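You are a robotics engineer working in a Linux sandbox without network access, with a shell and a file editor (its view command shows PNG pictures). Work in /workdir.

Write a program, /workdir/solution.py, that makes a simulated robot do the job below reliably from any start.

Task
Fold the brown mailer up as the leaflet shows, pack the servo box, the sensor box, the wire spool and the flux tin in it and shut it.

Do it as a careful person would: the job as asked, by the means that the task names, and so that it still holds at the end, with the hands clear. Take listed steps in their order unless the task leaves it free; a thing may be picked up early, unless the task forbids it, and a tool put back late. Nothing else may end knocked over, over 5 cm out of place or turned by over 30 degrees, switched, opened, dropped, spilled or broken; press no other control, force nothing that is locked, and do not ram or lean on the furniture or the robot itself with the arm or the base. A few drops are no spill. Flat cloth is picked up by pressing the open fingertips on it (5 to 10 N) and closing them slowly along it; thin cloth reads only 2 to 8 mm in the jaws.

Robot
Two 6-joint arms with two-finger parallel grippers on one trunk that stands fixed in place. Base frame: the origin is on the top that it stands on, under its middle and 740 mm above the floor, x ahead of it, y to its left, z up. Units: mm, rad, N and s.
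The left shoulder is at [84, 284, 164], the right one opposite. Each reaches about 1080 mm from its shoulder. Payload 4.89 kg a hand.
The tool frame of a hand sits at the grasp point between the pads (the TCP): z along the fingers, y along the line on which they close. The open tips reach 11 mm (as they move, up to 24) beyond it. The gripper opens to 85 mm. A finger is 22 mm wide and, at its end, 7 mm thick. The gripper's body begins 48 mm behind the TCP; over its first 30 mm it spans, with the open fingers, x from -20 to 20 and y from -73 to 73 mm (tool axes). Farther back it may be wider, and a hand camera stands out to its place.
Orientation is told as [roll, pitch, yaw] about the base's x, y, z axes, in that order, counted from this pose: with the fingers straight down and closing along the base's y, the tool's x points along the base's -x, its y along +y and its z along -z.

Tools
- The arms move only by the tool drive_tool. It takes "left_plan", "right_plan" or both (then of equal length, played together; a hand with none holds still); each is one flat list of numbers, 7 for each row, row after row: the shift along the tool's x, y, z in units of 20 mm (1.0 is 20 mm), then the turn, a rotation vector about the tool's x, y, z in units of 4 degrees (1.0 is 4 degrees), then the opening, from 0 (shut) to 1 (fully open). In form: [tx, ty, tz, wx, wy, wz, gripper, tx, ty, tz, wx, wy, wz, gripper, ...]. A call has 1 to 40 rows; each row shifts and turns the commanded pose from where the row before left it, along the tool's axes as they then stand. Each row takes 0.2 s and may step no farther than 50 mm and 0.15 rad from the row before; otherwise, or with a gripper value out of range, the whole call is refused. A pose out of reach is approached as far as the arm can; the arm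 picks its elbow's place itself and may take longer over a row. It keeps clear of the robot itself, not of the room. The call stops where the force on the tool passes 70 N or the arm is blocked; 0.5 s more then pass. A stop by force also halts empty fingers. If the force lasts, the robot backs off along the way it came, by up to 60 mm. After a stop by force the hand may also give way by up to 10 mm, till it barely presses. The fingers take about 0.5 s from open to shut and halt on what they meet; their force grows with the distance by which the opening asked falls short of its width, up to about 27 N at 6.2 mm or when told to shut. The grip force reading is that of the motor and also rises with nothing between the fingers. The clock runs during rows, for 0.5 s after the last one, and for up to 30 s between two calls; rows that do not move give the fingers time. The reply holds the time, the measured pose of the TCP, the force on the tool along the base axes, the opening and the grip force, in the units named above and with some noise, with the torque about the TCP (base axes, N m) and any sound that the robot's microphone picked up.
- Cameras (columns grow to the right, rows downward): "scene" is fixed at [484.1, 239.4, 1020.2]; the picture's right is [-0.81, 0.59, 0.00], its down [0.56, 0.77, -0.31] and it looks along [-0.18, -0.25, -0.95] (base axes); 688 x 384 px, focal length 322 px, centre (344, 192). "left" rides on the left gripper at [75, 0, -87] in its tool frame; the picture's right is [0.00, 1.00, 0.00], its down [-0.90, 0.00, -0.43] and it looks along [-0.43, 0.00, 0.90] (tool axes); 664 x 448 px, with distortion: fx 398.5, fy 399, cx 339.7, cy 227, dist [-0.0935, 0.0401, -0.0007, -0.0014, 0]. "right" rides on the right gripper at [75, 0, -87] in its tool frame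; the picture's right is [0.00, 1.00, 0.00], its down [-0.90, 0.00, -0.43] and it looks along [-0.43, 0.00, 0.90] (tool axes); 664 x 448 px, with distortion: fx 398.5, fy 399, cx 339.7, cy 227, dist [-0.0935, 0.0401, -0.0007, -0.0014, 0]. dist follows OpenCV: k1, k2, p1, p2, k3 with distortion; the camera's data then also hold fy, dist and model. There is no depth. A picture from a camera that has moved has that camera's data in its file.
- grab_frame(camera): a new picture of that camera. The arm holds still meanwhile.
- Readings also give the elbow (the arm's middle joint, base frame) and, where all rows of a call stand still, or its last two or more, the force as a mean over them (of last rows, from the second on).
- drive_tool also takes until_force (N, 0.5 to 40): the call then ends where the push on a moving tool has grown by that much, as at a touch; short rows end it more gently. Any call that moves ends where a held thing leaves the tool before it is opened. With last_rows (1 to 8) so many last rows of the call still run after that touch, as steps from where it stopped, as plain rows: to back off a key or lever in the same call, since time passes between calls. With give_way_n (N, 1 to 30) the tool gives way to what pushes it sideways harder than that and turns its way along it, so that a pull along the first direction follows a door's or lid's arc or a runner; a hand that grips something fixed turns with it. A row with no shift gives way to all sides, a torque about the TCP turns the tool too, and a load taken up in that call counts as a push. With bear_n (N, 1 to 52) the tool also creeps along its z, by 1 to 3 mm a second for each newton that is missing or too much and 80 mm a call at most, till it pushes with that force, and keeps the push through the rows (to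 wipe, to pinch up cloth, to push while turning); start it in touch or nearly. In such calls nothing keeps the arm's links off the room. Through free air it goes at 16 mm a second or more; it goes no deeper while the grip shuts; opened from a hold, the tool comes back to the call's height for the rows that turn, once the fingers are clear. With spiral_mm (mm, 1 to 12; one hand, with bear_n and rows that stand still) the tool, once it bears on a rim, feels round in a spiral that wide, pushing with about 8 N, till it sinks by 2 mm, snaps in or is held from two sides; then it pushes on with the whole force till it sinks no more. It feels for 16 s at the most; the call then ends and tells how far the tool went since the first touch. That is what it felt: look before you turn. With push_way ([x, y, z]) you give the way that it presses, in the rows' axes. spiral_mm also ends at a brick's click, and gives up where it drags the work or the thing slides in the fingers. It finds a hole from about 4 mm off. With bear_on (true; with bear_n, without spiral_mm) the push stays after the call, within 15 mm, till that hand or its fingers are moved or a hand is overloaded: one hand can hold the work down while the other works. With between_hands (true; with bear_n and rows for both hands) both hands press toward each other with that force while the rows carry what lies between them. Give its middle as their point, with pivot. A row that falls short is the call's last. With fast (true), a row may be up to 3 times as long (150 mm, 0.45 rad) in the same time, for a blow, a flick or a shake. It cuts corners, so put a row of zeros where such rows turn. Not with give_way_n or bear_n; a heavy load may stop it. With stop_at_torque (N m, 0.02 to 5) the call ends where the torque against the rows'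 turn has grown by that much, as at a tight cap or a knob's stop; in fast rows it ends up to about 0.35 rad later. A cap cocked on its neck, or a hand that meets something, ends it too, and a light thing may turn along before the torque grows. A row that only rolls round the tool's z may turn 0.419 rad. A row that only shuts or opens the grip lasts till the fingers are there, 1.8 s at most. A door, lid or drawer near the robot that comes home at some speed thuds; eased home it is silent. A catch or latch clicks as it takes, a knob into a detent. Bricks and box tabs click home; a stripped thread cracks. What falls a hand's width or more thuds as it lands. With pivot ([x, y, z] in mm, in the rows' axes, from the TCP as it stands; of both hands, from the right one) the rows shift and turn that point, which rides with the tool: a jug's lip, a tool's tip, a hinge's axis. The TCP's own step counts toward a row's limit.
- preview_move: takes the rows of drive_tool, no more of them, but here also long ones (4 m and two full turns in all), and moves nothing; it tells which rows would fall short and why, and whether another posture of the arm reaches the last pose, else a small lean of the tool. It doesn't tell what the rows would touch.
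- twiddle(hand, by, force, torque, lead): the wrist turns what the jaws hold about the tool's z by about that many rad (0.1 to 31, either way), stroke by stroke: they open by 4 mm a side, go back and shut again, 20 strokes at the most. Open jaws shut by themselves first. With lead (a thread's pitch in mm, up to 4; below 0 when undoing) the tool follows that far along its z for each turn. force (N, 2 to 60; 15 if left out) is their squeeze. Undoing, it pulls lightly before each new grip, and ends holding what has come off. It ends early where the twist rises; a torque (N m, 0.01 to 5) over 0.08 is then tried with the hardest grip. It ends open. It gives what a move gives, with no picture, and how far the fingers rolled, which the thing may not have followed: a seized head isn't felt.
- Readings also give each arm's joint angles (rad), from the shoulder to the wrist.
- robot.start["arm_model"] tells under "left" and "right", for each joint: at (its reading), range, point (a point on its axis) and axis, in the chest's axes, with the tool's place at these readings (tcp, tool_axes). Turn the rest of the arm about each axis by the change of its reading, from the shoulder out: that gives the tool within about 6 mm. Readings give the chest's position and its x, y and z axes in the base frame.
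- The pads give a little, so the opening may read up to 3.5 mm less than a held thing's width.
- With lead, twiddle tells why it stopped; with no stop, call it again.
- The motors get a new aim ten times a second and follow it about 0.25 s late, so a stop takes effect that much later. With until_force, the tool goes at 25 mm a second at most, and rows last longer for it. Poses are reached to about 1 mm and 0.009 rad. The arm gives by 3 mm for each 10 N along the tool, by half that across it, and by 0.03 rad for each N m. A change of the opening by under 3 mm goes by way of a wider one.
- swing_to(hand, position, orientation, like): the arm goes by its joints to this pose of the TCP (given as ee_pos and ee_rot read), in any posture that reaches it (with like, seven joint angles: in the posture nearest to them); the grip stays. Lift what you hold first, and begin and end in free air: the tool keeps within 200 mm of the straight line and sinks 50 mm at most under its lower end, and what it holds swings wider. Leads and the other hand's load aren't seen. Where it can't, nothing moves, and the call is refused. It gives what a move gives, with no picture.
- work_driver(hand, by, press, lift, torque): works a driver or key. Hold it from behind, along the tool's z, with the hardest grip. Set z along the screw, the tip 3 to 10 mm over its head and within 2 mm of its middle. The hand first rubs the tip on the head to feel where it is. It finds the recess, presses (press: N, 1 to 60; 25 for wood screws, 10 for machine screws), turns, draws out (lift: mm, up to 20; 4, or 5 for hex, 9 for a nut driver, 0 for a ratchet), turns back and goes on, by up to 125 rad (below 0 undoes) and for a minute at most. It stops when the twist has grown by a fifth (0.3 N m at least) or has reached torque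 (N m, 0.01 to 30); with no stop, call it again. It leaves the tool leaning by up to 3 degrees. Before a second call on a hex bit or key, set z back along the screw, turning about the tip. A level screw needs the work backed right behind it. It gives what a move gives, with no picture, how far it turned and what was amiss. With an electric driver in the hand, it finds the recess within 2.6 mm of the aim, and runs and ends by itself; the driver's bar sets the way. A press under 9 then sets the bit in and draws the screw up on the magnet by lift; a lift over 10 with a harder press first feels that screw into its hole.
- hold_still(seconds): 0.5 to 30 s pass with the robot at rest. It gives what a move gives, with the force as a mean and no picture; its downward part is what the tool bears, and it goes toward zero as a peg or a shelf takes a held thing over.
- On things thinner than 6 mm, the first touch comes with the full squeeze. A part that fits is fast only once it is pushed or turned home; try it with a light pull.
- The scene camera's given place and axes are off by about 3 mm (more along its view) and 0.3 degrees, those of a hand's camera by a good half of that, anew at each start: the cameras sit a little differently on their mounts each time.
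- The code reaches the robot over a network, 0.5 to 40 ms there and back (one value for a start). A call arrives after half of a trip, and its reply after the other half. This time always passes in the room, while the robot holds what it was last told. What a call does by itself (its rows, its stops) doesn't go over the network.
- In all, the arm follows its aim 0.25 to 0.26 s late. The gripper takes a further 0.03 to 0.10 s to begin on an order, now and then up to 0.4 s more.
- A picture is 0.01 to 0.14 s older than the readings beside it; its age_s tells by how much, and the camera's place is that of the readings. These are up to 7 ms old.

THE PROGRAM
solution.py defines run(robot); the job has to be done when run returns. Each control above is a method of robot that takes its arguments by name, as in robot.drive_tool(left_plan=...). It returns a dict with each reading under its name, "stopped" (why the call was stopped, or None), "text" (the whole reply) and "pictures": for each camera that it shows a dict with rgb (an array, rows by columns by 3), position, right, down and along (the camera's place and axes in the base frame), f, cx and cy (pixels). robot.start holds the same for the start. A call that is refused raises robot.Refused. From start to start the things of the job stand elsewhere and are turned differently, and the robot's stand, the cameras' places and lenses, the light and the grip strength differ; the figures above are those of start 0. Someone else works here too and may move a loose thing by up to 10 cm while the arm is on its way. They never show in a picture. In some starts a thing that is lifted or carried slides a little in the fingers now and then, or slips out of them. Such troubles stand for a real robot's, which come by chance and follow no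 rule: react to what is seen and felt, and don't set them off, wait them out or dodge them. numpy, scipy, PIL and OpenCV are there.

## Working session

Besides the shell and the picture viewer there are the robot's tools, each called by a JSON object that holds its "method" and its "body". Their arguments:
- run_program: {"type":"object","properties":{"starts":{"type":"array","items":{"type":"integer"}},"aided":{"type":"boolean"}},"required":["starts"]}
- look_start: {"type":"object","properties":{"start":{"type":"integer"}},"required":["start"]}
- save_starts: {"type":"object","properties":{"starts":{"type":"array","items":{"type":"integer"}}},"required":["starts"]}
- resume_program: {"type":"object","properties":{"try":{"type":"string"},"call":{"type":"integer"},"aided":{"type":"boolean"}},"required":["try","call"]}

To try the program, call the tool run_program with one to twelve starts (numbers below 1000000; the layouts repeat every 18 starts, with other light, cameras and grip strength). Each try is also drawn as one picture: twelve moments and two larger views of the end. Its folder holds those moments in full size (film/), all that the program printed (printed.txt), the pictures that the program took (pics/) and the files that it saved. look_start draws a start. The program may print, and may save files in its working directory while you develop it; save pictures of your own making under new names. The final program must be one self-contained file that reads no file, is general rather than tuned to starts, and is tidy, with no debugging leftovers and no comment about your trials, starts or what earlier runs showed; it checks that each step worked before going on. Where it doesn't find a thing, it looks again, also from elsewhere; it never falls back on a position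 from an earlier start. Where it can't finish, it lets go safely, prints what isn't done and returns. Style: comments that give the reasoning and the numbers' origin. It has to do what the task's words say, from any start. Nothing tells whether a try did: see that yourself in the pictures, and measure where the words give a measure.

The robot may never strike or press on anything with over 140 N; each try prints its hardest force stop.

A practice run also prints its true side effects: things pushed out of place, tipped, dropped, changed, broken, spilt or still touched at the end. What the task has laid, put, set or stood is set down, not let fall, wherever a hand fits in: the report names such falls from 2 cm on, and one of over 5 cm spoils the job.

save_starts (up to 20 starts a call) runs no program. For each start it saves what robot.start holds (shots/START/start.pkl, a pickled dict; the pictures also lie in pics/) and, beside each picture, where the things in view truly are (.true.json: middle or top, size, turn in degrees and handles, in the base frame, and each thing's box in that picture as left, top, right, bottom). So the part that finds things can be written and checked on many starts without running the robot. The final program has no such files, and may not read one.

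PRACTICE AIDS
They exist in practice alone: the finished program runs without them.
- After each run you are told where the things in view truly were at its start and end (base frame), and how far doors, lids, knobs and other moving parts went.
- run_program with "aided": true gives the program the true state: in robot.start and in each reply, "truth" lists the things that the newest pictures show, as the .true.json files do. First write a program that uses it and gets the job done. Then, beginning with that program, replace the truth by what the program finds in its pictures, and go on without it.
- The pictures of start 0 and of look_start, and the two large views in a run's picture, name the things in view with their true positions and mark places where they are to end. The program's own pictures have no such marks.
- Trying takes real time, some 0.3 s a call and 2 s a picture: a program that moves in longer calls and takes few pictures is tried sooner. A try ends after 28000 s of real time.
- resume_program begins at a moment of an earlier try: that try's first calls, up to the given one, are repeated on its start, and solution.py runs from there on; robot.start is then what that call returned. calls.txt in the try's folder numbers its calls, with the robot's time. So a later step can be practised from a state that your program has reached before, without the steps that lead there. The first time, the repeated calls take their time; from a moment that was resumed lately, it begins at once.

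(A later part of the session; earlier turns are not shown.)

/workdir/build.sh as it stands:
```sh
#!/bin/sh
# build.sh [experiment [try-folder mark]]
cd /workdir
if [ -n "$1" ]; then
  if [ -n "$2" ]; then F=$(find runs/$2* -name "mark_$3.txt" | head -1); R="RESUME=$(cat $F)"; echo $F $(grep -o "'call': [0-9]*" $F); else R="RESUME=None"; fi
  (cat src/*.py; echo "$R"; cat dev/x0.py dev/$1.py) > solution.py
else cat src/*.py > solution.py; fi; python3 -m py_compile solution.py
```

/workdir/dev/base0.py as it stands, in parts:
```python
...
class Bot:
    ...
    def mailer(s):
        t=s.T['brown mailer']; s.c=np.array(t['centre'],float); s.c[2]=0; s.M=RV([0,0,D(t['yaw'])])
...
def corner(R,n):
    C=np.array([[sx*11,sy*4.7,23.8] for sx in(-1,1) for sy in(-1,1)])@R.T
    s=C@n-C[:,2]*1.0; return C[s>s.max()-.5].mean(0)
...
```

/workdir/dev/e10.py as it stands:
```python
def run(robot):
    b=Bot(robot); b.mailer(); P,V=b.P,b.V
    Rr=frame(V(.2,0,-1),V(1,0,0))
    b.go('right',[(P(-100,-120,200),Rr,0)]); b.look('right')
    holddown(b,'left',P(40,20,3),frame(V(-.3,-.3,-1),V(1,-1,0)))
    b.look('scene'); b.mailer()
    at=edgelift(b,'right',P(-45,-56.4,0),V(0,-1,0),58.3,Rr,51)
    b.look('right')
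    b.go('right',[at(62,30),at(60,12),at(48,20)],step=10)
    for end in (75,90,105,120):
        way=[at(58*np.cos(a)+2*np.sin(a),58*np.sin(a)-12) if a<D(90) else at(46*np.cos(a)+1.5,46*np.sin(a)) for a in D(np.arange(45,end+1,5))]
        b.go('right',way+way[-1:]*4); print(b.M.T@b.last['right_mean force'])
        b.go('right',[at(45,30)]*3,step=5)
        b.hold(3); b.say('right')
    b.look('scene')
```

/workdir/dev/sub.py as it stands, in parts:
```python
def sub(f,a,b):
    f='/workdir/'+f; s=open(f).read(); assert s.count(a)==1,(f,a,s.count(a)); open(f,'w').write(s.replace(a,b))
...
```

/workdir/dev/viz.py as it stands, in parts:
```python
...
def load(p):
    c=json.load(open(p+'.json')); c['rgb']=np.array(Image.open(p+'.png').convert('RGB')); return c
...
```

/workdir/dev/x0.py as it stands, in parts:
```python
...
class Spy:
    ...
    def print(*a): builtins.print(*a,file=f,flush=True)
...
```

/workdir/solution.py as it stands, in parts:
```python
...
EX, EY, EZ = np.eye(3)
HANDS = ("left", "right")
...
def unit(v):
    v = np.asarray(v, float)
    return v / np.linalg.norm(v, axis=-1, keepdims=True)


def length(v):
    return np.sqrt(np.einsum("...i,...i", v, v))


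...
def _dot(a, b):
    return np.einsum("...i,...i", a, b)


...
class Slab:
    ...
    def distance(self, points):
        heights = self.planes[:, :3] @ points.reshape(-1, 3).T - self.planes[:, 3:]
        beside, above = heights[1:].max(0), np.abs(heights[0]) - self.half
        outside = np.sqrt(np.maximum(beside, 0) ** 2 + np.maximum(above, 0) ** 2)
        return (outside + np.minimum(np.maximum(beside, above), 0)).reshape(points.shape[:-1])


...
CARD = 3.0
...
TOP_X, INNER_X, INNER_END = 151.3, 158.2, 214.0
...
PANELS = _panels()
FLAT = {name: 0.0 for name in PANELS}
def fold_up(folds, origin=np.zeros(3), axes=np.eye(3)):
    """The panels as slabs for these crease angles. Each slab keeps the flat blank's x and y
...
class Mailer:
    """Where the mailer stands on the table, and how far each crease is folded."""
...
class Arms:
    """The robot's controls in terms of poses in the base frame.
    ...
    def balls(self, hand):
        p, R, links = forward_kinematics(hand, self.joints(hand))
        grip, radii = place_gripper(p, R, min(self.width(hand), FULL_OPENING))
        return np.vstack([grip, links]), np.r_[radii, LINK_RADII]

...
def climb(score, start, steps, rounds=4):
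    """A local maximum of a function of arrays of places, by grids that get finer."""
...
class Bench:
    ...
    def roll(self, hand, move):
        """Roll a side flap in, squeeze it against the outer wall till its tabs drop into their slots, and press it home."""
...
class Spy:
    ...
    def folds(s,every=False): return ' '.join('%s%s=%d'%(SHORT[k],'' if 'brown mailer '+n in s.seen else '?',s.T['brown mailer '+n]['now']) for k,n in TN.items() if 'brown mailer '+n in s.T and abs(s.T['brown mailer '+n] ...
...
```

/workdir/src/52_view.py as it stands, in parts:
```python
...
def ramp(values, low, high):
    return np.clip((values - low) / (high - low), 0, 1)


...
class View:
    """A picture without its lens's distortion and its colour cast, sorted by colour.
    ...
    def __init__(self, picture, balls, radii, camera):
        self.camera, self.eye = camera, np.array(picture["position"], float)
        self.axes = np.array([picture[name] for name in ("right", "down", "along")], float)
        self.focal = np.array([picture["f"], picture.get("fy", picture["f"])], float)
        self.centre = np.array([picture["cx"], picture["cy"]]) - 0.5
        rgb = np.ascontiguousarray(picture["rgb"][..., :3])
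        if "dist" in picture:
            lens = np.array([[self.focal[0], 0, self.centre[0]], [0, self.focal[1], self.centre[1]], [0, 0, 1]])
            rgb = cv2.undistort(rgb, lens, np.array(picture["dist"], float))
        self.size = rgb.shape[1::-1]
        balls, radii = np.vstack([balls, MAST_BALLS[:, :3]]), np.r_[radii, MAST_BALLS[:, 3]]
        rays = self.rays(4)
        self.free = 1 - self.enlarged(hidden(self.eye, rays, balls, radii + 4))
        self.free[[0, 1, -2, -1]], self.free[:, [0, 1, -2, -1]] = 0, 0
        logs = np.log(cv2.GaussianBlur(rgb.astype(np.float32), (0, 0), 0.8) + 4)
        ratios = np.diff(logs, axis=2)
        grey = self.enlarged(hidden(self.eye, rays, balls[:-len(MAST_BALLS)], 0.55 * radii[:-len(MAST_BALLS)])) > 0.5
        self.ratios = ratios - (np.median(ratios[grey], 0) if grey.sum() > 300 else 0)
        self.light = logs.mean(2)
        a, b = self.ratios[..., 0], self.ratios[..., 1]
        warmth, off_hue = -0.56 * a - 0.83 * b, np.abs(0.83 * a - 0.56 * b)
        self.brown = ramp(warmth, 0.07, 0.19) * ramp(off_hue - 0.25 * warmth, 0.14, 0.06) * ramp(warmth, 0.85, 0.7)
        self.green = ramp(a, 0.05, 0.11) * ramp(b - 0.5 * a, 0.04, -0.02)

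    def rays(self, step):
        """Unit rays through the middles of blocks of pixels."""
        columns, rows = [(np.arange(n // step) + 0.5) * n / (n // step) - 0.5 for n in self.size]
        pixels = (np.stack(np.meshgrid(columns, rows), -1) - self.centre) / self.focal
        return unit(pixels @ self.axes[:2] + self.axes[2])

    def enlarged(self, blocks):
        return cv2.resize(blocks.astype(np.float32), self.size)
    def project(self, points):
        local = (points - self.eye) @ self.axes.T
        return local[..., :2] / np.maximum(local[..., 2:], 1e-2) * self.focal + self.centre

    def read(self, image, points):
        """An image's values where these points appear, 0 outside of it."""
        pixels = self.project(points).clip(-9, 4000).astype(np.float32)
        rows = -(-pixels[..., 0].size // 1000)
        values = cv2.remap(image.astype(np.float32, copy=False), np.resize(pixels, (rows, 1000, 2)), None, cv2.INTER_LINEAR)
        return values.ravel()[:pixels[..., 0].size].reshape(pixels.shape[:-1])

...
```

```bash
cd /workdir && python3 - <<'E'
import cv2,numpy as np,glob
fs=['runs/036_start2/pics/212_left.png','runs/036_start2/pics/239_right.png','runs/036_start2/pics/279_left.png','runs/036_start2/pics/346_right.png']+sorted(glob.glob('runs/040_start2/pics/*_[lr]*.png'))[:2]
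im=[cv2.imread(f) for f in fs]
cv2.imwrite('pics/a.png',np.vstack([np.hstack(im[i:i+2]) for i in (0,2,4)]))
print(fs)
E
cat shots/2/pics/000_scene.true.json | python3 -c "
import json,sys
d=json.load(sys.stdin)
for t in d['things']: print(t)"
```

```text
['runs/036_start2/pics/212_left.png', 'runs/036_start2/pics/239_right.png', 'runs/036_start2/pics/279_left.png', 'runs/036_start2/pics/346_right.png', 'runs/040_start2/pics/362_left.png', 'runs/040_start2/pics/392_left.png']
{'name': 'brown mailer', 'centre': [323.0, -148.0, 2.0], 'size': [186.0, 113.0, 3.0], 'yaw': 96.0, 'tilt': 0, 'foot_top_z': [0.0, 3.0], 'box': [281, 154, 354, 217]}
{'name': 'servo box', 'centre': [182.0, 310.0, 17.0], 'size': [52.0, 36.0, 18.0], 'yaw': -95.0, 'tilt': 0, 'foot_top_z': [8.0, 26.0], 'box': [463, 263, 475, 272]}
{'name': 'brown mailer inside', 'top': [319.0, -149.0, 3.0], 'size': [142.0, 86.0], 'yaw': 96.0}
{'name': 'sensor box', 'centre': [282.0, 203.0, 17.0], 'size': [50.0, 34.0, 17.0], 'yaw': -105.0, 'tilt': 0, 'foot_top_z': [8.0, 25.0], 'box': [406, 249, 429, 274]}
{'name': 'wire spool', 'centre': [168.0, 221.0, 17.0], 'size': [38.0, 38.0, 18.0], 'yaw': -99.0, 'tilt': 0, 'foot_top_z': [8.0, 26.0], 'box': [445, 231, 458, 244]}
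{'name': 'flux tin', 'centre': [296.0, 292.0, 17.0], 'size': [39.0, 39.0, 17.0], 'yaw': -79.0, 'tilt': 0, 'foot_top_z': [8.0, 25.0], 'box': [432, 283, 450, 301]}
{'name': 'packing board', 'centre': [234.0, 256.0, 4.0], 'size': [190.0, 240.0, 8.0], 'yaw': -99.0, 'tilt': 0, 'foot_top_z': [0.0, 8.0], 'box': [384, 215, 480, 327]}
{'name': 'brown mailer right front ear', 'centre': [395.0, -26.0, 2.0], 'handles': [[390.0, -7.0, 2.0]], 'moves': 'turns', 'axis': [1.0, 0.1, 0.0], 'pivot': [400.0, -50.0, 2.0], 'now': -0.0, 'shut_open': [90.0, 0.0], 'box': [310, 217, 337, 238]}
{'name': 'brown mailer front wall', 'centre': [408.0, -140.0, 2.0], 'moves': 'turns', 'axis': [0.1, -1.0, 0.0], 'pivot': [379.0, -143.0, 2.0], 'now': -0.0, 'shut_open': [90.0, 0.0], 'box': [266, 178, 325, 230]}
{'name': 'brown mailer left front ear', 'centre': [418.0, -254.0, 2.0], 'handles': [[416.0, -274.0, 2.0]], 'moves': 'turns', 'axis': [-1.0, -0.1, 0.0], 'pivot': [417.0, -229.0, 2.0], 'now': -0.0, 'shut_open': [90.0, 0.0], 'box': [259, 169, 280, 189]}
{'name': 'brown mailer right outer wall', 'centre': [311.0, -26.0, 2.0], 'moves': 'turns', 'axis': [1.0, 0.1, 0.0], 'pivot': [314.0, -55.0, 2.0], 'now': -0.0, 'shut_open': [90.0, 0.0], 'box': [326, 191, 370, 230]}
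{'name': 'brown mailer right wall top', 'centre': [308.0, 6.0, 2.0], 'moves': 'turns', 'axis': [1.0, 0.1, 0.0], 'pivot': [308.0, 2.0, 2.0], 'now': 0.0, 'shut_open': [90.0, 0.0], 'box': [342, 204, 370, 231]}
{'name': 'brown mailer right inner wall', 'centre': [305.0, 38.0, 2.0], 'handles': [[303.0, 58.0, 2.0]], 'moves': 'turns', 'axis': [1.0, 0.1, 0.0], 'pivot': [307.0, 9.0, 2.0], 'now': 0.0, 'shut_open': [90.0, 0.0], 'box': [344, 205, 386, 244]}
{'name': 'brown mailer left outer wall', 'centre': [335.0, -270.0, 2.0], 'moves': 'turns', 'axis': [-1.0, -0.1, 0.0], 'pivot': [332.0, -241.0, 2.0], 'now': -0.0, 'shut_open': [90.0, 0.0], 'box': [267, 143, 308, 177]}
{'name': 'brown mailer left wall top', 'centre': [338.0, -302.0, 2.0], 'moves': 'turns', 'axis': [-1.0, -0.1, 0.0], 'pivot': [338.0, -299.0, 2.0], 'now': 0.0, 'shut_open': [90.0, 0.0], 'box': [267, 143, 294, 165]}
{'name': 'brown mailer right back ear', 'centre': [228.0, -42.0, 2.0], 'handles': [[230.0, -22.0, 2.0]], 'moves': 'turns', 'axis': [1.0, 0.1, 0.0], 'pivot': [228.0, -67.0, 2.0], 'now': 0.0, 'shut_open': [90.0, 0.0], 'box': [354, 178, 377, 200]}
```

View /workdir/pics/a.png

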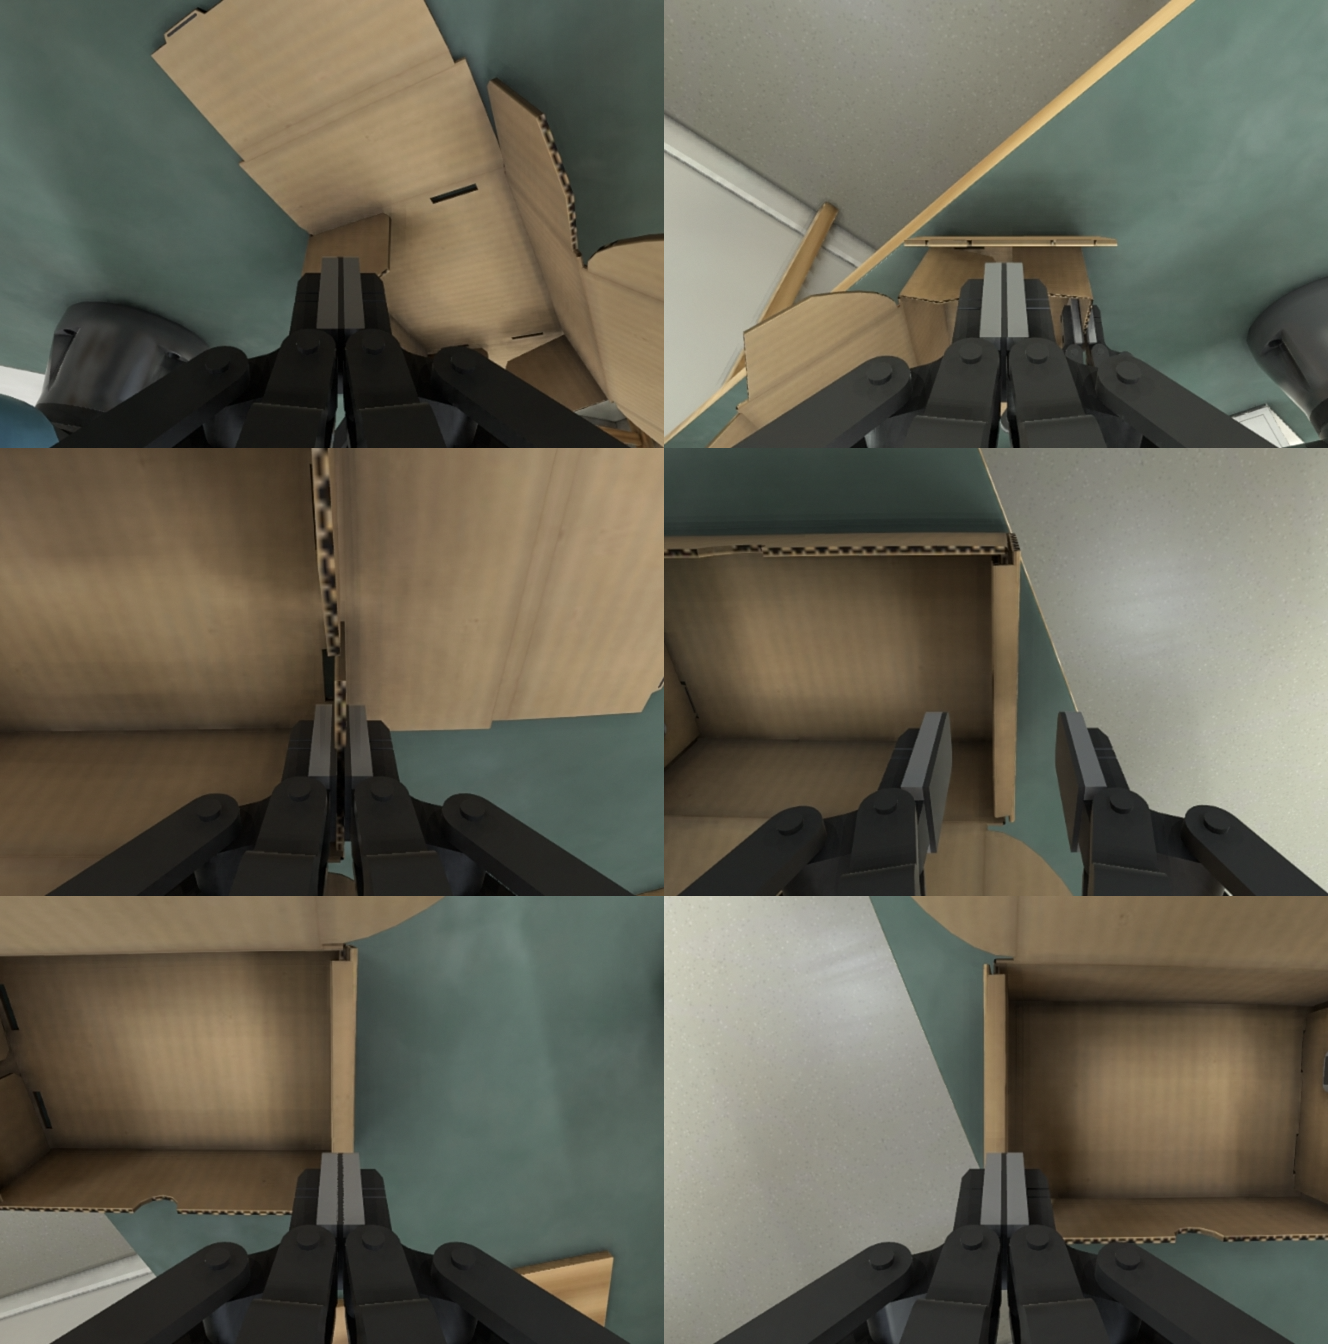

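```bash
cd /workdir && python3 - <<'E'
import cv2,numpy as np,glob,json,os
names={}
crops=[]
for s in sorted(int(x) for x in os.listdir('shots')):
    best={}
    for c in ('scene','left','right'):
        d=json.load(open(f'shots/{s}/pics/000_{c}.true.json')); im=cv2.imread(f'shots/{s}/pics/000_{c}.png')
        for t in d['things']:
            if 'mailer' not in t['name']: names.setdefault(t['name'],set()).add(tuple(t.get('size',())))
            if t['name'] in('servo box','sensor box','wire spool','flux tin') and 'box' in t:
                l,tp,r,b=t['box']; a=(r-l)*(b-tp)
                if a>best.get(t['name'],(0,))[0]:
                    cx,cy,h=(l+r)//2,(tp+b)//2,max(r-l,b-tp)*3//4+2
                    P=cv2.copyMakeBorder(im,200,200,200,200,0); best[t['name']]=(a,cv2.resize(P[cy+200-h:cy+200+h,cx+200-h:cx+200+h],(110,110)))
    row=np.hstack([best.get(n,(0,np.zeros((110,110,3),np.uint8)))[1] for n in ('servo box','sensor box','wire spool','flux tin')])
    cv2.putText(row,str(s),(2,14),0,.5,(0,255,255)); crops.append(row)
crops+=[crops[0]*0]
cv2.imwrite('pics/a.png',np.vstack([np.hstack(crops[i:i+3]) for i in range(0,21,3)]))
print(names)
E
python3 - <<'E'
import pickle,numpy as np,os
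from scipy.spatial.transform import Rotation
np.set_printoptions(precision=2,suppress=True,linewidth=200)
for s in sorted(int(x) for x in os.listdir('/workdir/shots')):
    st=pickle.load(open(f'/workdir/shots/{s}/start.pkl','rb')); P=st['pictures']
    R=Rotation.from_euler('xyz',st['left_ee_rot']).as_matrix()@np.diag([-1.,1,-1]); p=P['left']
    print(s,P['scene']['position'],P['scene']['along'],P['scene']['f'],P['scene']['rgb'].shape,'|',(np.array(p['position'])-st['left_ee_pos'])@R,np.array(p['along'])@R,p['f'],p['rgb'].shape,P['right']['f'],np.array(st['left_ee_pos']).round(),np.array(st['right_ee_pos']).round())
E
```

```text
{'servo box': {(52.0, 36.0, 18.0)}, 'sensor box': {(50.0, 34.0, 17.0)}, 'wire spool': {(38.0, 38.0, 18.0)}, 'flux tin': {(39.0, 39.0, 17.0)}, 'packing board': {(190.0, 240.0, 8.0)}}
0 [ 484.1  239.4 1020.2] [-0.18 -0.25 -0.95] 322.2 (384, 688, 3) | [ 75.1   0.3 -87.1] [-0.43  0.    0.9 ] 398.5 (448, 664, 3) 398.5 [338. 334. 305.] [474.  25. 291.]
1 [  51.1 -404.8 1126.2] [ 0.16  0.1  -0.98] 391.8 (384, 688, 3) | [ 75.4   0.  -87.3] [-0.43 -0.    0.9 ] 398.5 (448, 664, 3) 398.5 [470. -65. 269.] [ 205. -783.  271.]
2 [632.1 333.8 893.7] [-0.34 -0.39 -0.86] 367.4 (384, 688, 3) | [ 74.9   0.2 -87. ] [-0.43 -0.    0.9 ] 398.5 (448, 664, 3) 398.5 [337. 334. 288.] [557. -64. 293.]
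3 [ 612.1  335.3 1349.9] [-0.22 -0.21 -0.95] 518.5 (384, 688, 3) | [ 75.5  -0.1 -87.2] [-0.43  0.    0.9 ] 398.5 (448, 664, 3) 398.5 [307. 362. 319.] [387.  34. 331.]
5 [ 722.6 -474.9  766.8] [-0.43  0.53 -0.73] 503.2 (384, 688, 3) | [ 75.33   0.27 -87.15] [-0.43 -0.    0.9 ] 398.5 (448, 664, 3) 398.5 [294. 373. 252.] [475.   3. 339.]
6 [ 380.7  285.6 1089.2] [-0.14 -0.18 -0.97] 295.1 (384, 688, 3) | [ 75.2   0.5 -87.1] [-0.43  0.    0.9 ] 398.5 (448, 664, 3) 398.5 [306. 363. 305.] [474.  24. 272.]
7 [657.3 419.4 807.3] [-0.53 -0.47 -0.71] 523.2 (384, 688, 3) | [ 74.9   0.  -87.1] [-0.43 -0.    0.9 ] 398.5 (448, 664, 3) 398.5 [282. 382. 281.] [468.  76. 273.]
8 [-852.5 -341.2  942.9] [ 0.75 -0.02 -0.67] 527.5 (384, 688, 3) | [ 75.    0.2 -87. ] [-0.43 -0.    0.9 ] 398.5 (448, 664, 3) 398.5 [473. -38. 302.] [ 205. -786.  260.]
9 [384.8 246.2 996.4] [-0.23 -0.33 -0.91] 466.2 (384, 688, 3) | [ 75.33   0.47 -87.15] [-0.43 -0.    0.9 ] 398.5 (448, 664, 3) 398.5 [302. 366. 333.] [474.  19. 248.]
10 [-593.3 -143.6  743.7] [ 0.7  -0.2  -0.69] 393.0 (384, 688, 3) | [ 75.2   0.  -87.3] [-0.43  0.    0.9 ] 398.5 (448, 664, 3) 398.5 [388. -20. 246.] [ 163. -804.  278.]
11 [ 75.3 799.4 541. ] [ 0.15 -0.88 -0.45] 520.6 (384, 688, 3) | [ 75.2  -0.2 -87.1] [-0.43 -0.    0.9 ] 398.5 (448, 664, 3) 398.5 [386. -44. 317.] [ 391. -402.  276.]
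12 [ 415.3  232.4 1038.8] [-0.14 -0.15 -0.98] 356.6 (384, 688, 3) | [ 75.    0.3 -87.3] [-0.43  0.    0.9 ] 398.5 (448, 664, 3) 398.5 [402. 391. 320.] [474.  -7. 257.]
14 [-1057.3   -92.3   552.8] [ 0.93 -0.18 -0.34] 527.5 (384, 688, 3) | [ 75.   0. -87.] [-0.43 -0.    0.9 ] 398.5 (448, 664, 3) 398.5 [386. -36. 339.] [ 196. -826.  272.]
15 [-647.2 -294.3  671.5] [ 0.78 -0.07 -0.62] 411.8 (384, 688, 3) | [ 75.2  -0.1 -87. ] [-0.43 -0.    0.9 ] 398.5 (448, 664, 3) 398.5 [386. -43. 302.] [ 343. -502.  246.]
16 [-357.8  400.7  690.6] [ 0.63 -0.49 -0.6 ] 500.3 (384, 688, 3) | [ 75.3    0.15 -87.1 ] [-0.43 -0.    0.9 ] 398.5 (448, 664, 3) 398.5 [475. -11. 265.] [ 337. -449.  275.]
17 [ 318.2  307.8 1052.9] [-0.14 -0.23 -0.96] 318.2 (384, 688, 3) | [ 75.    0.3 -87. ] [-0.43 -0.    0.9 ] 398.5 (448, 664, 3) 398.5 [316. 354. 321.] [474.  28. 254.]
18 [ 438.5  191.9 1043. ] [-0.16 -0.18 -0.97] 313.1 (384, 688, 3) | [ 75.    0.4 -87.2] [-0.43 -0.    0.9 ] 398.5 (448, 664, 3) 398.5 [298. 369. 254.] [474.  19. 299.]
19 [-631.4 -286.  1228.2] [ 0.58 -0.05 -0.81] 520.9 (384, 688, 3) | [ 75.3  -0.1 -86.8] [-0.43  0.    0.9 ] 398.5 (448, 664, 3) 398.5 [560. -37. 323.] [ 205. -785.  291.]
31 [-602.8  407.   952.6] [ 0.59 -0.5  -0.64] 527.5 (384, 688, 3) | [ 74.8  -0.1 -87.6] [-0.43 -0.    0.9 ] 398.5 (448, 664, 3) 398.5 [387. -27. 266.] [ 196. -826.  266.]
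49 [-493.1  181.6  659.8] [ 0.68 -0.44 -0.59] 427.4 (384, 688, 3) | [ 74.9  -0.1 -87.3] [-0.43  0.    0.9 ] 398.5 (448, 664, 3) 398.5 [386. -39. 281.] [ 196. -826.  272.]
```

View /workdir/pics/a.png

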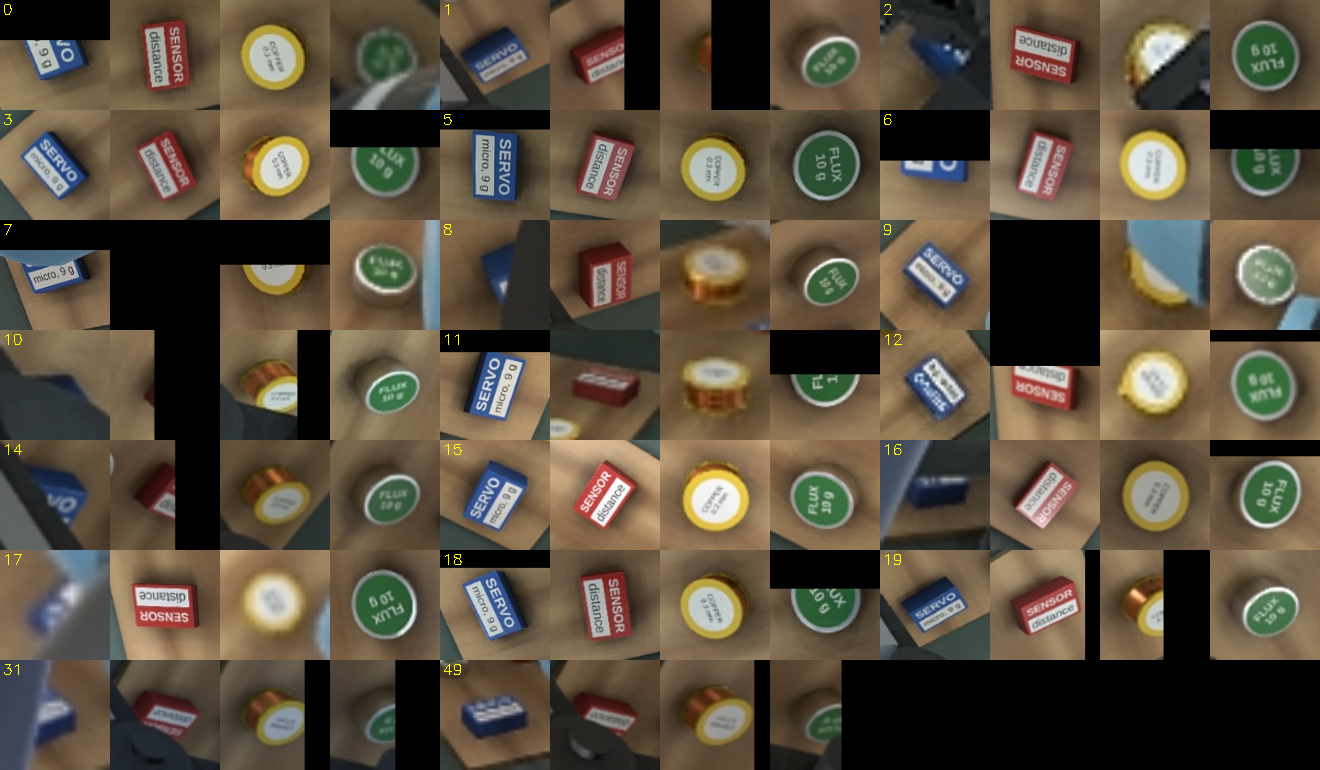

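```bash
cd /workdir && cat dev/sub.py && cat > src/56_fit.py <<'E'

# ---------------------------------------------------------------------------- fitting the mailer
# A state is x, y and then one angle for each panel; that of the floor is the mailer's yaw.
NAMES = list(PANELS)
SLOT = {name: 2 + i for i, name in enumerate(NAMES)}
CREASE_AXES = np.array([EZ if parent is None else (way[1], -way[0], 0) for parent, _, way, _ in PANELS.values()])
LABEL_CORNER = np.array([-220, -120])


def state_of(mailer):
    return np.r_[mailer.place, [mailer.folds[name] for name in NAMES[1:]]]


def mailer_of(state):
    return Mailer(*state[:3], {**FLAT, **dict(zip(NAMES[1:], state[3:]))})


def panel_frames(states):
    """The origins and axes that fold_up gives the panels, for an array of states."""
    axes = Rotation.from_rotvec((np.radians(states[:, 2:, None]) * CREASE_AXES).reshape(-1, 3)).as_matrix()
    axes = axes.reshape(len(states), len(NAMES), 3, 3)
    origins = np.full(axes.shape[:3], CARD / 2)
    origins[:, 0, :2] = states[:, :2]
    for i, (parent, crease, _, _) in enumerate(PANELS.values()):
        if parent:
            j = NAMES.index(parent)
            axes[:, i] = axes[:, j] @ axes[:, i]
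            origins[:, i] = origins[:, j] + (axes[:, j] - axes[:, i]) @ [*crease, 0]
    return origins, axes


def _labels():
    """Which panel each square mm of the blank belongs to."""
    points = np.stack(np.meshgrid(*[np.arange(n) + 0.5 for n in (440, 402)], [0], indexing="ij"), -1)[:, :, 0]
    points += [*LABEL_CORNER, CARD / 2]
    labels = np.full(points.shape[:2], -1, np.int8)
    for i, slab in enumerate(fold_up(FLAT).values()):
        labels[slab.distance(points) < 0] = i
    return labels


LABELS = _labels()


def label_at(x, y):
    return LABELS[(x - LABEL_CORNER[0]).clip(0, 439).astype(int), (y - LABEL_CORNER[1]).clip(0, 401).astype(int)]


class Spots:
    """Points on the panels, each with a way along its rim and one out over it."""

    def __init__(self, rows):
        rows = np.array(rows, float)
        self.panel, self.cut = rows[:, 0].astype(int), rows[:, 7] > 0
        self.vectors = np.dstack([rows[:, 1:7].reshape(-1, 3, 2), np.zeros((len(rows), 3))])
        self.first = np.searchsorted(self.panel, np.arange(len(NAMES) + 1))

    def placed(self, origins, axes):
        """The points, both their ways and their panels' normals, for arrays of panel frames."""
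        vectors = np.concatenate([self.vectors[a:b] @ np.swapaxes(axes[:, i, None], -1, -2)
                                  for i, (a, b) in enumerate(zip(self.first, self.first[1:]))], 1)
        return origins[:, self.panel] + vectors[:, :, 0], vectors[:, :, 1], vectors[:, :, 2], axes[:, self.panel, :, 2]


def _rim_spots(spacing):
    rows = []
    for i, (name, slab) in enumerate(fold_up(FLAT).items()):
        kin = [NAMES.index(other) for other in NAMES if PANELS[other][0] == name or PANELS[name][0] == other]
        for a, b, out in zip(slab.outline, np.roll(slab.outline, -1, 0), slab.normals):
            count = max(round(length(b - a) / spacing), 1)
            for x, y in a + np.outer((np.arange(count) + 0.5) / count, b - a):
                notch, tab = name == "front" and abs(x) < 14 and y < -100, abs(x) > INNER_END - 1 and 15 < abs(y) < 45
                if not notch and not tab:
                    rows.append((i, x, y, *unit(b - a), *out, label_at(*([x, y] + 1.5 * out)) not in kin))
    return Spots(rows)


def _face_spots(spacing):
    grid = np.array(list(itertools.product(np.arange(-210, 211, spacing), np.arange(-105, 277, spacing))), float)
    return Spots([(i, x, y, 1, 0, 0, 1, 0) for i in range(len(NAMES)) for x, y in grid[label_at(*grid.T) == i]])


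RIMS, FACES = _rim_spots(13.0), _face_spots(20)


class Sighting:
    """How the rims lie before an eye, for arrays of panel frames: the outermost line of each, the way
    across it, and whether it shows against the room (clear) or as a cut edge against other card (inner)."""

    def __init__(self, eye, origins, axes):
        points, along, out, normals = RIMS.placed(origins, axes)
        rays = points - eye
        self.range = length(rays)
        across = np.cross(along, rays / self.range[..., None])
        self.weight = length(across)
        self.across = across * (np.where(_dot(across, out) < 0, -1, 1) / (self.weight + 1e-9))[..., None]
        facing = _dot(normals, self.across)
        self.corner = points + normals * (CARD / 2 * np.sign(facing))[..., None]
        self.cut_width = CARD * np.abs(facing) * (_dot(out, rays) < 0)
        # What would a ray meet that just misses the rim?
        probes = (self.corner + 3.5 * self.across - eye).astype(np.float32)
        seen_from = np.einsum("bpi,bpij->jbp", eye - origins, axes).astype(np.float32)[:, :, None]
        ways = probes @ np.transpose(axes, (3, 0, 2, 1)).astype(np.float32)
        with np.errstate(divide="ignore", invalid="ignore"):
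            share = np.nan_to_num(-seen_from[2] / ways[2]).clip(-9, 9)
        met = (label_at(*(seen_from[:2] + share * ways[:2])) == np.arange(len(NAMES))) & (share > 0)
        behind = (np.where(met, share, np.inf).min(-1) - 1) * self.range
        self.clear = np.isinf(behind)
        self.inner = ~self.clear & (behind > -3) & RIMS.cut


def face_evidence(views, origins, axes):
    """How much of the card, in spots, lies on brown and how much on other colours."""
    points, _, _, normals = FACES.placed(origins, axes)
    on_brown = off_brown = 0
    for view in views:
        brown, _, free = np.moveaxis(view.read(view.card, points), -1, 0)
        seen = free * np.abs(_dot(normals, unit(points - view.eye)))
        on_brown, off_brown = on_brown + _dot(seen, brown), off_brown + _dot(seen, 1 - brown)
    return on_brown, off_brown


def likeness(views, states, reach=3.5):
    """Scores of states: each rim counts for them where it shows within this reach, and against them where it does not."""
    frames = panel_frames(states)
    total = -1.5 * face_evidence(views, *frames)[1]
    for view in views:
        seen = Sighting(view.eye, *frames)
        inside, outside, middle = [view.read(view.card, seen.corner + by[..., None] * seen.across)
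                                   for by in (np.array(-reach), np.array(reach), -seen.cut_width / 2)]
        signs = seen.clear * (inside[..., 0] - outside[..., 0] - 0.35) + seen.inner * (ramp(middle[..., 1], 0.03, 0.13) - 0.4)
        total += (signs * seen.weight * np.minimum(inside[..., 2], outside[..., 2])).sum(1)
    return total


def rim_motions(state):
    """How the rim spots move for a unit of each number of the state."""
    points = RIMS.placed(*panel_frames(state + 0.01 * np.vstack([np.zeros(len(state)), np.eye(len(state))])))[0]
    return (points[1:] - points[0]) / 0.01


RIM_ERROR = 3.0  # mm for one spot; the errors along a rim go together, so it is set well above the scatter


def refined(views, state, expected, spread, reaches=(6, 4, 2.5, 2)):
    """Gauss-Newton steps that pull the rims onto the nearest edges in the pictures, against a prior. Returns the
    state, its standard deviations, and the share of the outline that lies where it is seen."""
    for reach in reaches:
        frames, motions = panel_frames(state[None]), rim_motions(state)
        matrix, pull, found = np.diag(spread ** -2.0), (expected - state) / spread ** 2, np.zeros(2)
        for view in views:
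            seen = Sighting(view.eye, *frames)
            use = np.flatnonzero(seen.clear[0] | seen.inner[0])
            clear, across, pixel = seen.clear[0, use], seen.across[0, use], np.median(seen.range) / view.focal[0]
            step = max(0.5, pixel / 2)
            offsets = np.arange(-3 - int(1.5 * reach / step), 4 + int(1.5 * reach / step)) * step
            middle = seen.corner[0, use] - across * (~clear * seen.cut_width[0, use] / 2)[:, None]
            brown, contrast, free = np.moveaxis(view.read(view.card, middle[:, None] + offsets[:, None] * across[:, None]), -1, 0)
            signs = np.where(clear[:, None], brown[:, :-4] - brown[:, 4:], np.sqrt(contrast[:, 2:-2] / 0.2))
            offsets = offsets[2:-2]
            peak = (signs * np.exp(-0.5 * (offsets / (1.5 * reach)) ** 2)).argmax(1)
            height = signs[np.arange(len(use)), peak]
            near = np.maximum(signs - 0.7 * height[:, None], 0) * (np.abs(offsets - offsets[peak, None]) < 4.1 * step)
            miss = near @ offsets / (near.sum(1) + 1e-9)
            shown = seen.weight[0, use] * (free.min(1) > 0.9)
            trust = ramp(height, 0.4, 0.65) / (1 + (miss / (0.6 * reach)) ** 2)
            weight = shown * trust * np.where(clear, 1, 0.4) / (RIM_ERROR ** 2 + (3 * pixel) ** 2)
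            slopes = _dot(motions[:, use], across)
            matrix, pull = matrix + (slopes * weight) @ slopes.T, pull + slopes @ (weight * miss)
            found += (shown * clear) @ np.column_stack([ramp(height, 0.3, 0.5), np.ones(len(use))])
        state = state + np.linalg.solve(matrix, pull)
    return state, np.sqrt(np.diag(np.linalg.inv(matrix))), (found[0] + 3) / (found[1] + 3)


def scanned(views, state, name, limits):
    """The state with the best angle for one crease; a panel that hangs on it may turn along or keep its direction."""
    slot, options = SLOT[name], []
    child = [SLOT[other] for other in NAMES if PANELS[other][0] == name and PANELS[other][2] == PANELS[name][2]]
    lever = length(rim_motions(state)[slot]).max()  # mm for a degree
    for angle in np.r_[state[slot], np.arange(limits[name][0], limits[name][1] + 1, 5 / lever)]:
        options.append(state.copy())
        options[-1][slot] = angle
        if child and NAMES[child[0] - 2] in limits and abs(angle - state[slot]) < 25:
            options.append(options[-1].copy())
            options[-1][child] -= angle - state[slot]
    options = np.array(options)
    return options[np.argmax(likeness(views, options) - 0.01 * length(options - state))]


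def fitted(views, guesses, limits, spread):
    """The best fit that starts from one of some guessed states. The creases in limits are searched over
    their whole ranges, all else only within the prior's spread."""
    fits = []
    for guess in guesses:
        state = np.r_[refined(views, guess, guess, np.r_[spread[:3], [0.01] * (len(guess) - 3)], (8, 5))[0][:3], guess[3:]]
        for name in sorted(limits, key=NAMES.index) * min(len(limits), 2):
            state = scanned(views, state, name, limits)
        expected = np.where([False] * 2 + [name in limits for name in NAMES], state, guess)
        fits.append(refined(views, state, expected, spread))
    return fits[np.argmax(likeness(views, np.array([fit[0] for fit in fits]), 2.5))]


def relocated(views, state, reach, swivel):
    """The state at the place, within so many mm and degrees, where the mailer best fits the pictures."""
    def states(places):
        return np.column_stack([places, np.tile(state[3:], (len(places), 1))])

    steps = np.arange(-reach, reach + 1, 12.0)
    places = state[:3] + np.array(list(itertools.product(steps, steps, np.arange(-swivel, swivel + 1, 8.0))))
    spots = FACES.placed(*panel_frames(states(np.zeros((1, 3)))))[0][0, ::2]
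    scores = np.zeros(len(places))
    for some, view in itertools.product(np.array_split(np.arange(len(places)), len(places) // 500 + 1), views):
        scores[some] += view.read((view.brown - 0.7) * view.free, placed(places[some], spots)[0]).sum(1)
    starts = []
    for _ in range(3):
        starts.append(places[scores.argmax()])
        scores[length((places - starts[-1]) * [1, 1, 2]) < 30] = -np.inf
    return states(max((climb(lambda p: likeness(views, states(p), 7.0), start, (6, 6, 3), 2) for start in starts),
                      key=lambda found: found[1])[0][None])[0]
E
python3 - <<'E'
import re
p='/workdir/src/52_view.py'; s=open(p).read()
s=s.replace('''        self.green = ramp(a, 0.05, 0.11) * ramp(b - 0.5 * a, 0.04, -0.02)
''','''        self.green = ramp(a, 0.05, 0.11) * ramp(b - 0.5 * a, 0.04, -0.02)

    @functools.cached_property
    def card(self):
        """Brown, contrast and free as one image. Cut edges show their flutes, and stand out by contrast."""
        blur = max(1.2, 1.1 * self.focal[0] / self.eye[2])
        mean, square = [cv2.GaussianBlur(self.light ** power, (0, 0), blur) for power in (1, 2)]
        return np.dstack([self.brown, np.sqrt(np.abs(square - mean ** 2)), self.free]).astype(np.float32)
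''')
s=s.replace('''        return values.ravel()[:pixels[..., 0].size].reshape(pixels.shape[:-1])''','''        return values.reshape(rows * 1000, -1)[:pixels[..., 0].size].reshape(pixels.shape[:-1] + image.shape[2:])''')
s=s.replace('''        self.light = logs.mean(2)''','''        self.light = logs.mean(2) - 4''')
open(p,'w').write(s)
E
./build.sh && cat > dev/c3.py <<'E'
import sys; sys.path[:0]=['/workdir','/workdir/dev']
from solution import *
import pickle,json,os,time
np.set_printoptions(precision=1,suppress=True,linewidth=200)
class R: pass
def draw(v,state,rgb):
    im=rgb[...,::-1].copy(); s=Sighting(v.eye,*panel_frames(state[None]))
    for m,c in((s.clear[0],(0,255,255)),(s.inner[0],(255,0,255))):
        for q in v.project(s.corner[0,m]): cv2.circle(im,tuple(np.round(q.clip(-99,2000)*16).astype(int)),20,c,-1,cv2.LINE_AA,4)
    return im
def undist(p):
    if 'dist' not in p: return p['rgb']
    return cv2.undistort(p['rgb'],np.array([[p['f'],0,p['cx']-.5],[0,p['fy'],p['cy']-.5],[0,0,1]]),np.array(p['dist'],float))
if __name__=='__main__':
  print(len(RIMS.panel),len(FACES.panel))
  for s in sorted(int(x) for x in os.listdir('/workdir/shots')):
    st=pickle.load(open(f'/workdir/shots/{s}/start.pkl','rb')); r=R(); r.start=st; arms=Arms(r)
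    B=np.vstack([np.column_stack(arms.balls(h)) for h in HANDS]); T=[t for c in st['pictures'] for t in json.load(open(f'/workdir/shots/{s}/pics/000_{c}.true.json'))['things'] if t['name']=='brown mailer'][0]
    tr=state_of(Mailer(*T['centre'][:2],T['yaw'])); out=[]
    for c,p in st['pictures'].items():
        t0=time.time(); v=View(p,B[:,:3],B[:,3],c); t1=time.time(); g=tr+np.r_[3,-3,1.5,[0]*16]
        f,sd,m=fitted([v],[g],{},np.r_[10,10,5,[1]*16]); out.append('%s %s sd%s %.2f'%(c,(f-tr)[:3],sd[:3],m) if sd[0]<5 else '')
    print(s,*out,'%.2f %.2f'%(t1-t0,time.time()-t1))
E
export OMP_NUM_THREADS=1 OPENBLAS_NUM_THREADS=1; python3 dev/c3.py
```

```text
def sub(f,a,b):
    f='/workdir/'+f; s=open(f).read(); assert s.count(a)==1,(f,a,s.count(a)); open(f,'w').write(s.replace(a,b))
def between(f,a,b,new):
    f='/workdir/'+f; s=open(f).read(); assert s.count(a)==1,(f,a,s.count(a)); i=s.index(a); j=s.index(b,i+1) if b else len(s); open(f,'w').write(s[:i]+new+s[j:])
413 286Traceback (most recent call last):
  File "/workdir/dev/c3.py", line 22, in <module>
    f,sd,m=fitted([v],[g],{},np.r_[10,10,5,[1]*16]); out.append('%s %s sd%s %.2f'%(c,(f-tr)[:3],sd[:3],m) if sd[0]<5 else '')
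           ~~~~~~^^^^^^^^^^^^^^^^^^^^^^^^^^^^^^^^^^
  File "/workdir/solution.py", line 940, in fitted
    return fits[np.argmax(likeness(views, np.array([fit[0] for fit in fits]), 2.5))]
                          ~~~~~~~~^^^^^^^^^^^^^^^^^^^^^^^^^^^^^^^^^^^^^^^^^^^^^^^^
  File "/workdir/solution.py", line 872, in likeness
    total += (signs * seen.weight * np.minimum(inside[..., 2], outside[..., 2])).sum(1)
ValueError: operands could not be broadcast together with shapes (286,) (413,) (286,) 
```

```bash
cd /workdir && python3 - <<'E'
import sys; sys.path.insert(0,'dev')
from sub import *
sub('src/56_fit.py',"axes[:, self.panel, :, 2]","axes[..., 2][:, self.panel]")
E
./build.sh; export OMP_NUM_THREADS=1 OPENBLAS_NUM_THREADS=1; python3 dev/c3.py
```

```text
413 286
0 scene [-1.4  0.2  0.5] sd[3.4 3.2 1.1] 0.88 right [ 2.   1.9 -0.1] sd[1.1 2.2 0.6] 1.00 left [ 0.2 -2.   0.1] sd[3.6 2.3 1.3] 1.00 2.02 0.06
1 scene [-1.5 -1.4  0.4] sd[4.2 3.  1.4] 0.97   0.06 0.05
2 scene [-5.1  1.5 -0.9] sd[2.2 3.7 0.8] 0.83   0.06 0.06
3 scene [ 4.3 -1.8  1.1] sd[2.  2.6 0.8] 0.92 right [1.  2.3 0.3] sd[1.1 1.4 0.4] 1.00 left [0.1 0.3 0.7] sd[4.7 3.4 1.7] 1.00 0.07 0.07
5 scene [-5.6  0.6 -0.2] sd[2.  2.9 0.7] 0.81 right [ 2.3  1.2 -0.4] sd[1.5 2.2 0.8] 1.00  0.09 0.06
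6 scene [-0.8 -1.5 -0. ] sd[2.6 4.  1. ] 0.91   0.08 0.07
7 scene [-9.6  7.5  0.3] sd[3.1 3.  0.9] 0.94   0.08 0.08
8 scene [ 6.1  1.4 -0.1] sd[3.7 2.  0.8] 0.82   0.07 0.05
9 scene [0.2 3.2 0.1] sd[2.  2.4 0.6] 0.95 right [ 2.3 -0.7  0.8] sd[2.4 4.  1.4] 1.00  0.07 0.05
10 scene [5.1 3.9 0.7] sd[3.4 2.1 0.8] 0.94   0.05 0.05
11 scene [ 1.  -5.3 -0.1] sd[1.5 3.  0.6] 0.99  left [ 2.2  0.1 -0. ] sd[1.4 3.3 0.9] 1.00 0.11 0.05
12 scene [-3.1 -1.3 -0.1] sd[2.4 2.8 0.8] 0.94   0.08 0.09
14 scene [14.5 -1.7  0.1] sd[3.9 4.8 1.4] 0.91  left [ 2.3 -1.7  0.3] sd[2.  4.8 1.3] 1.00 0.06 0.06
15 scene [-1.5 -2.1  0.4] sd[2.4 1.5 0.6] 0.95   0.06 0.07
16 scene [ 1.7 -4.   0.1] sd[2.1 3.6 0.9] 0.92 right [ 0.4 -2.6 -0.2] sd[4.8 6.8 2.1] 1.00 left [-0.4 -2.7  0. ] sd[1.5 6.2 1.5] 1.00 0.07 0.06
17 scene [-3.3 -6.5  0.1] sd[2.4 4.  0.9] 0.91   0.06 0.05
18 scene [-1.3  2.8  0.8] sd[3.7 3.7 1.2] 0.80 right [-0.1  2.2 -0.1] sd[1.2 2.5 0.6] 1.00  0.06 0.05
19 scene [ 1.2 -8.4 -0.2] sd[2.9 2.3 0.7] 0.94   0.07 0.06
31 scene [ 5.2 -4.2  0.5] sd[3.5 3.1 1. ] 0.95   0.06 0.06
49 scene [-0.9  2.6  0.3] sd[2.4 2.  0.6] 1.00   0.06 0.05
```

```bash
cd /workdir && grep -ln "drag\|bear_n" dev/*.py; grep -n -B3 -A12 "drag" dev/e[5-9].py dev/e10.py | head -120; cat dev/why.py; cat runs/041*/printed.txt | head -30
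```

```text
dev/base0.py
dev/e2.py
dev/e9.py
import sys; sys.path[:0]=['/workdir','/workdir/dev']
from solution import *
def why(room,hand,p,R,opening):
    q,reach=inverse_kinematics(hand,p,R); p,R,links=forward_kinematics(hand,q); grip,gr=place_gripper(p,R,opening)
    balls,radii=np.concatenate([grip,links],-2),np.r_[gr,LINK_RADII]; none=np.zeros(len(gr),bool)
    moving,low,far=~np.r_[none,FIXED_LINKS],np.r_[none,LOW_LINKS],np.r_[~none,WRIST_LINKS]; mb,mr=balls[...,moving,:],radii[moving]
    js=np.minimum(q-JOINT_RANGE[:,0],JOINT_RANGE[:,1]-q).min(0)
    d=dict(wall=slab_gap(room.walls,mb,mr)-ROOM_GAP,thing=slab_gap(room.things,mb,mr)-ROOM_GAP/2,table=(mb[...,2]-mr)[...,PAD_BALLS:].min(-1)-CARD_GAP,
      mast=mast_gap(mb,mr)-ROOM_GAP,self=ball_gap(balls[...,far,:],radii[far],balls[...,low,:],radii[low])-SELF_GAP,joint=100*joint_slack(q),reach=100*reach,jump=100*(2-np.abs(np.diff(q,axis=0)).max(1)))
    return ' '.join('%s=%d@%d'%(k,v.min(),v.argmin())+('(q%d)'%(js.argmin()+1) if k=='joint' else '') for k,v in d.items() if v.min()<8)
if __name__=='__main__':
    from t1 import *
    want=eval(sys.argv[1]); m=Mailer(*eval(sys.argv[2])); room=true_room(int(sys.argv[3]) if len(sys.argv)>3 else 2)
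    for n,f,mv,on in tasks():
        if n==want:
            T=Task(mv,on,('lid','tuck') if n=='push back' else ())
            print('card',room.card_slack(m.origin+T.swept@m.axes.T))
            for i,x in enumerate(T.work.moves): print(x.p[2].round(),(x.R[2][:,2]*100).round(),(x.R[2][:,0]*100).round(),(x.R[-3][:,2]*100).round(),(T.pair_slack[i]>0).sum(),[why(room,h,*m.to_base(x.p,x.R),x.opening) for h in HANDS])
            for x in T.holds.moves[:12]: print('H',x.p[3].round(),(x.R[2][:,2]*100).round(),(x.R[2][:,0]*100).round(),[why(room,h,*m.to_base(x.p,x.R),x.opening) for h in HANDS])
            break
```

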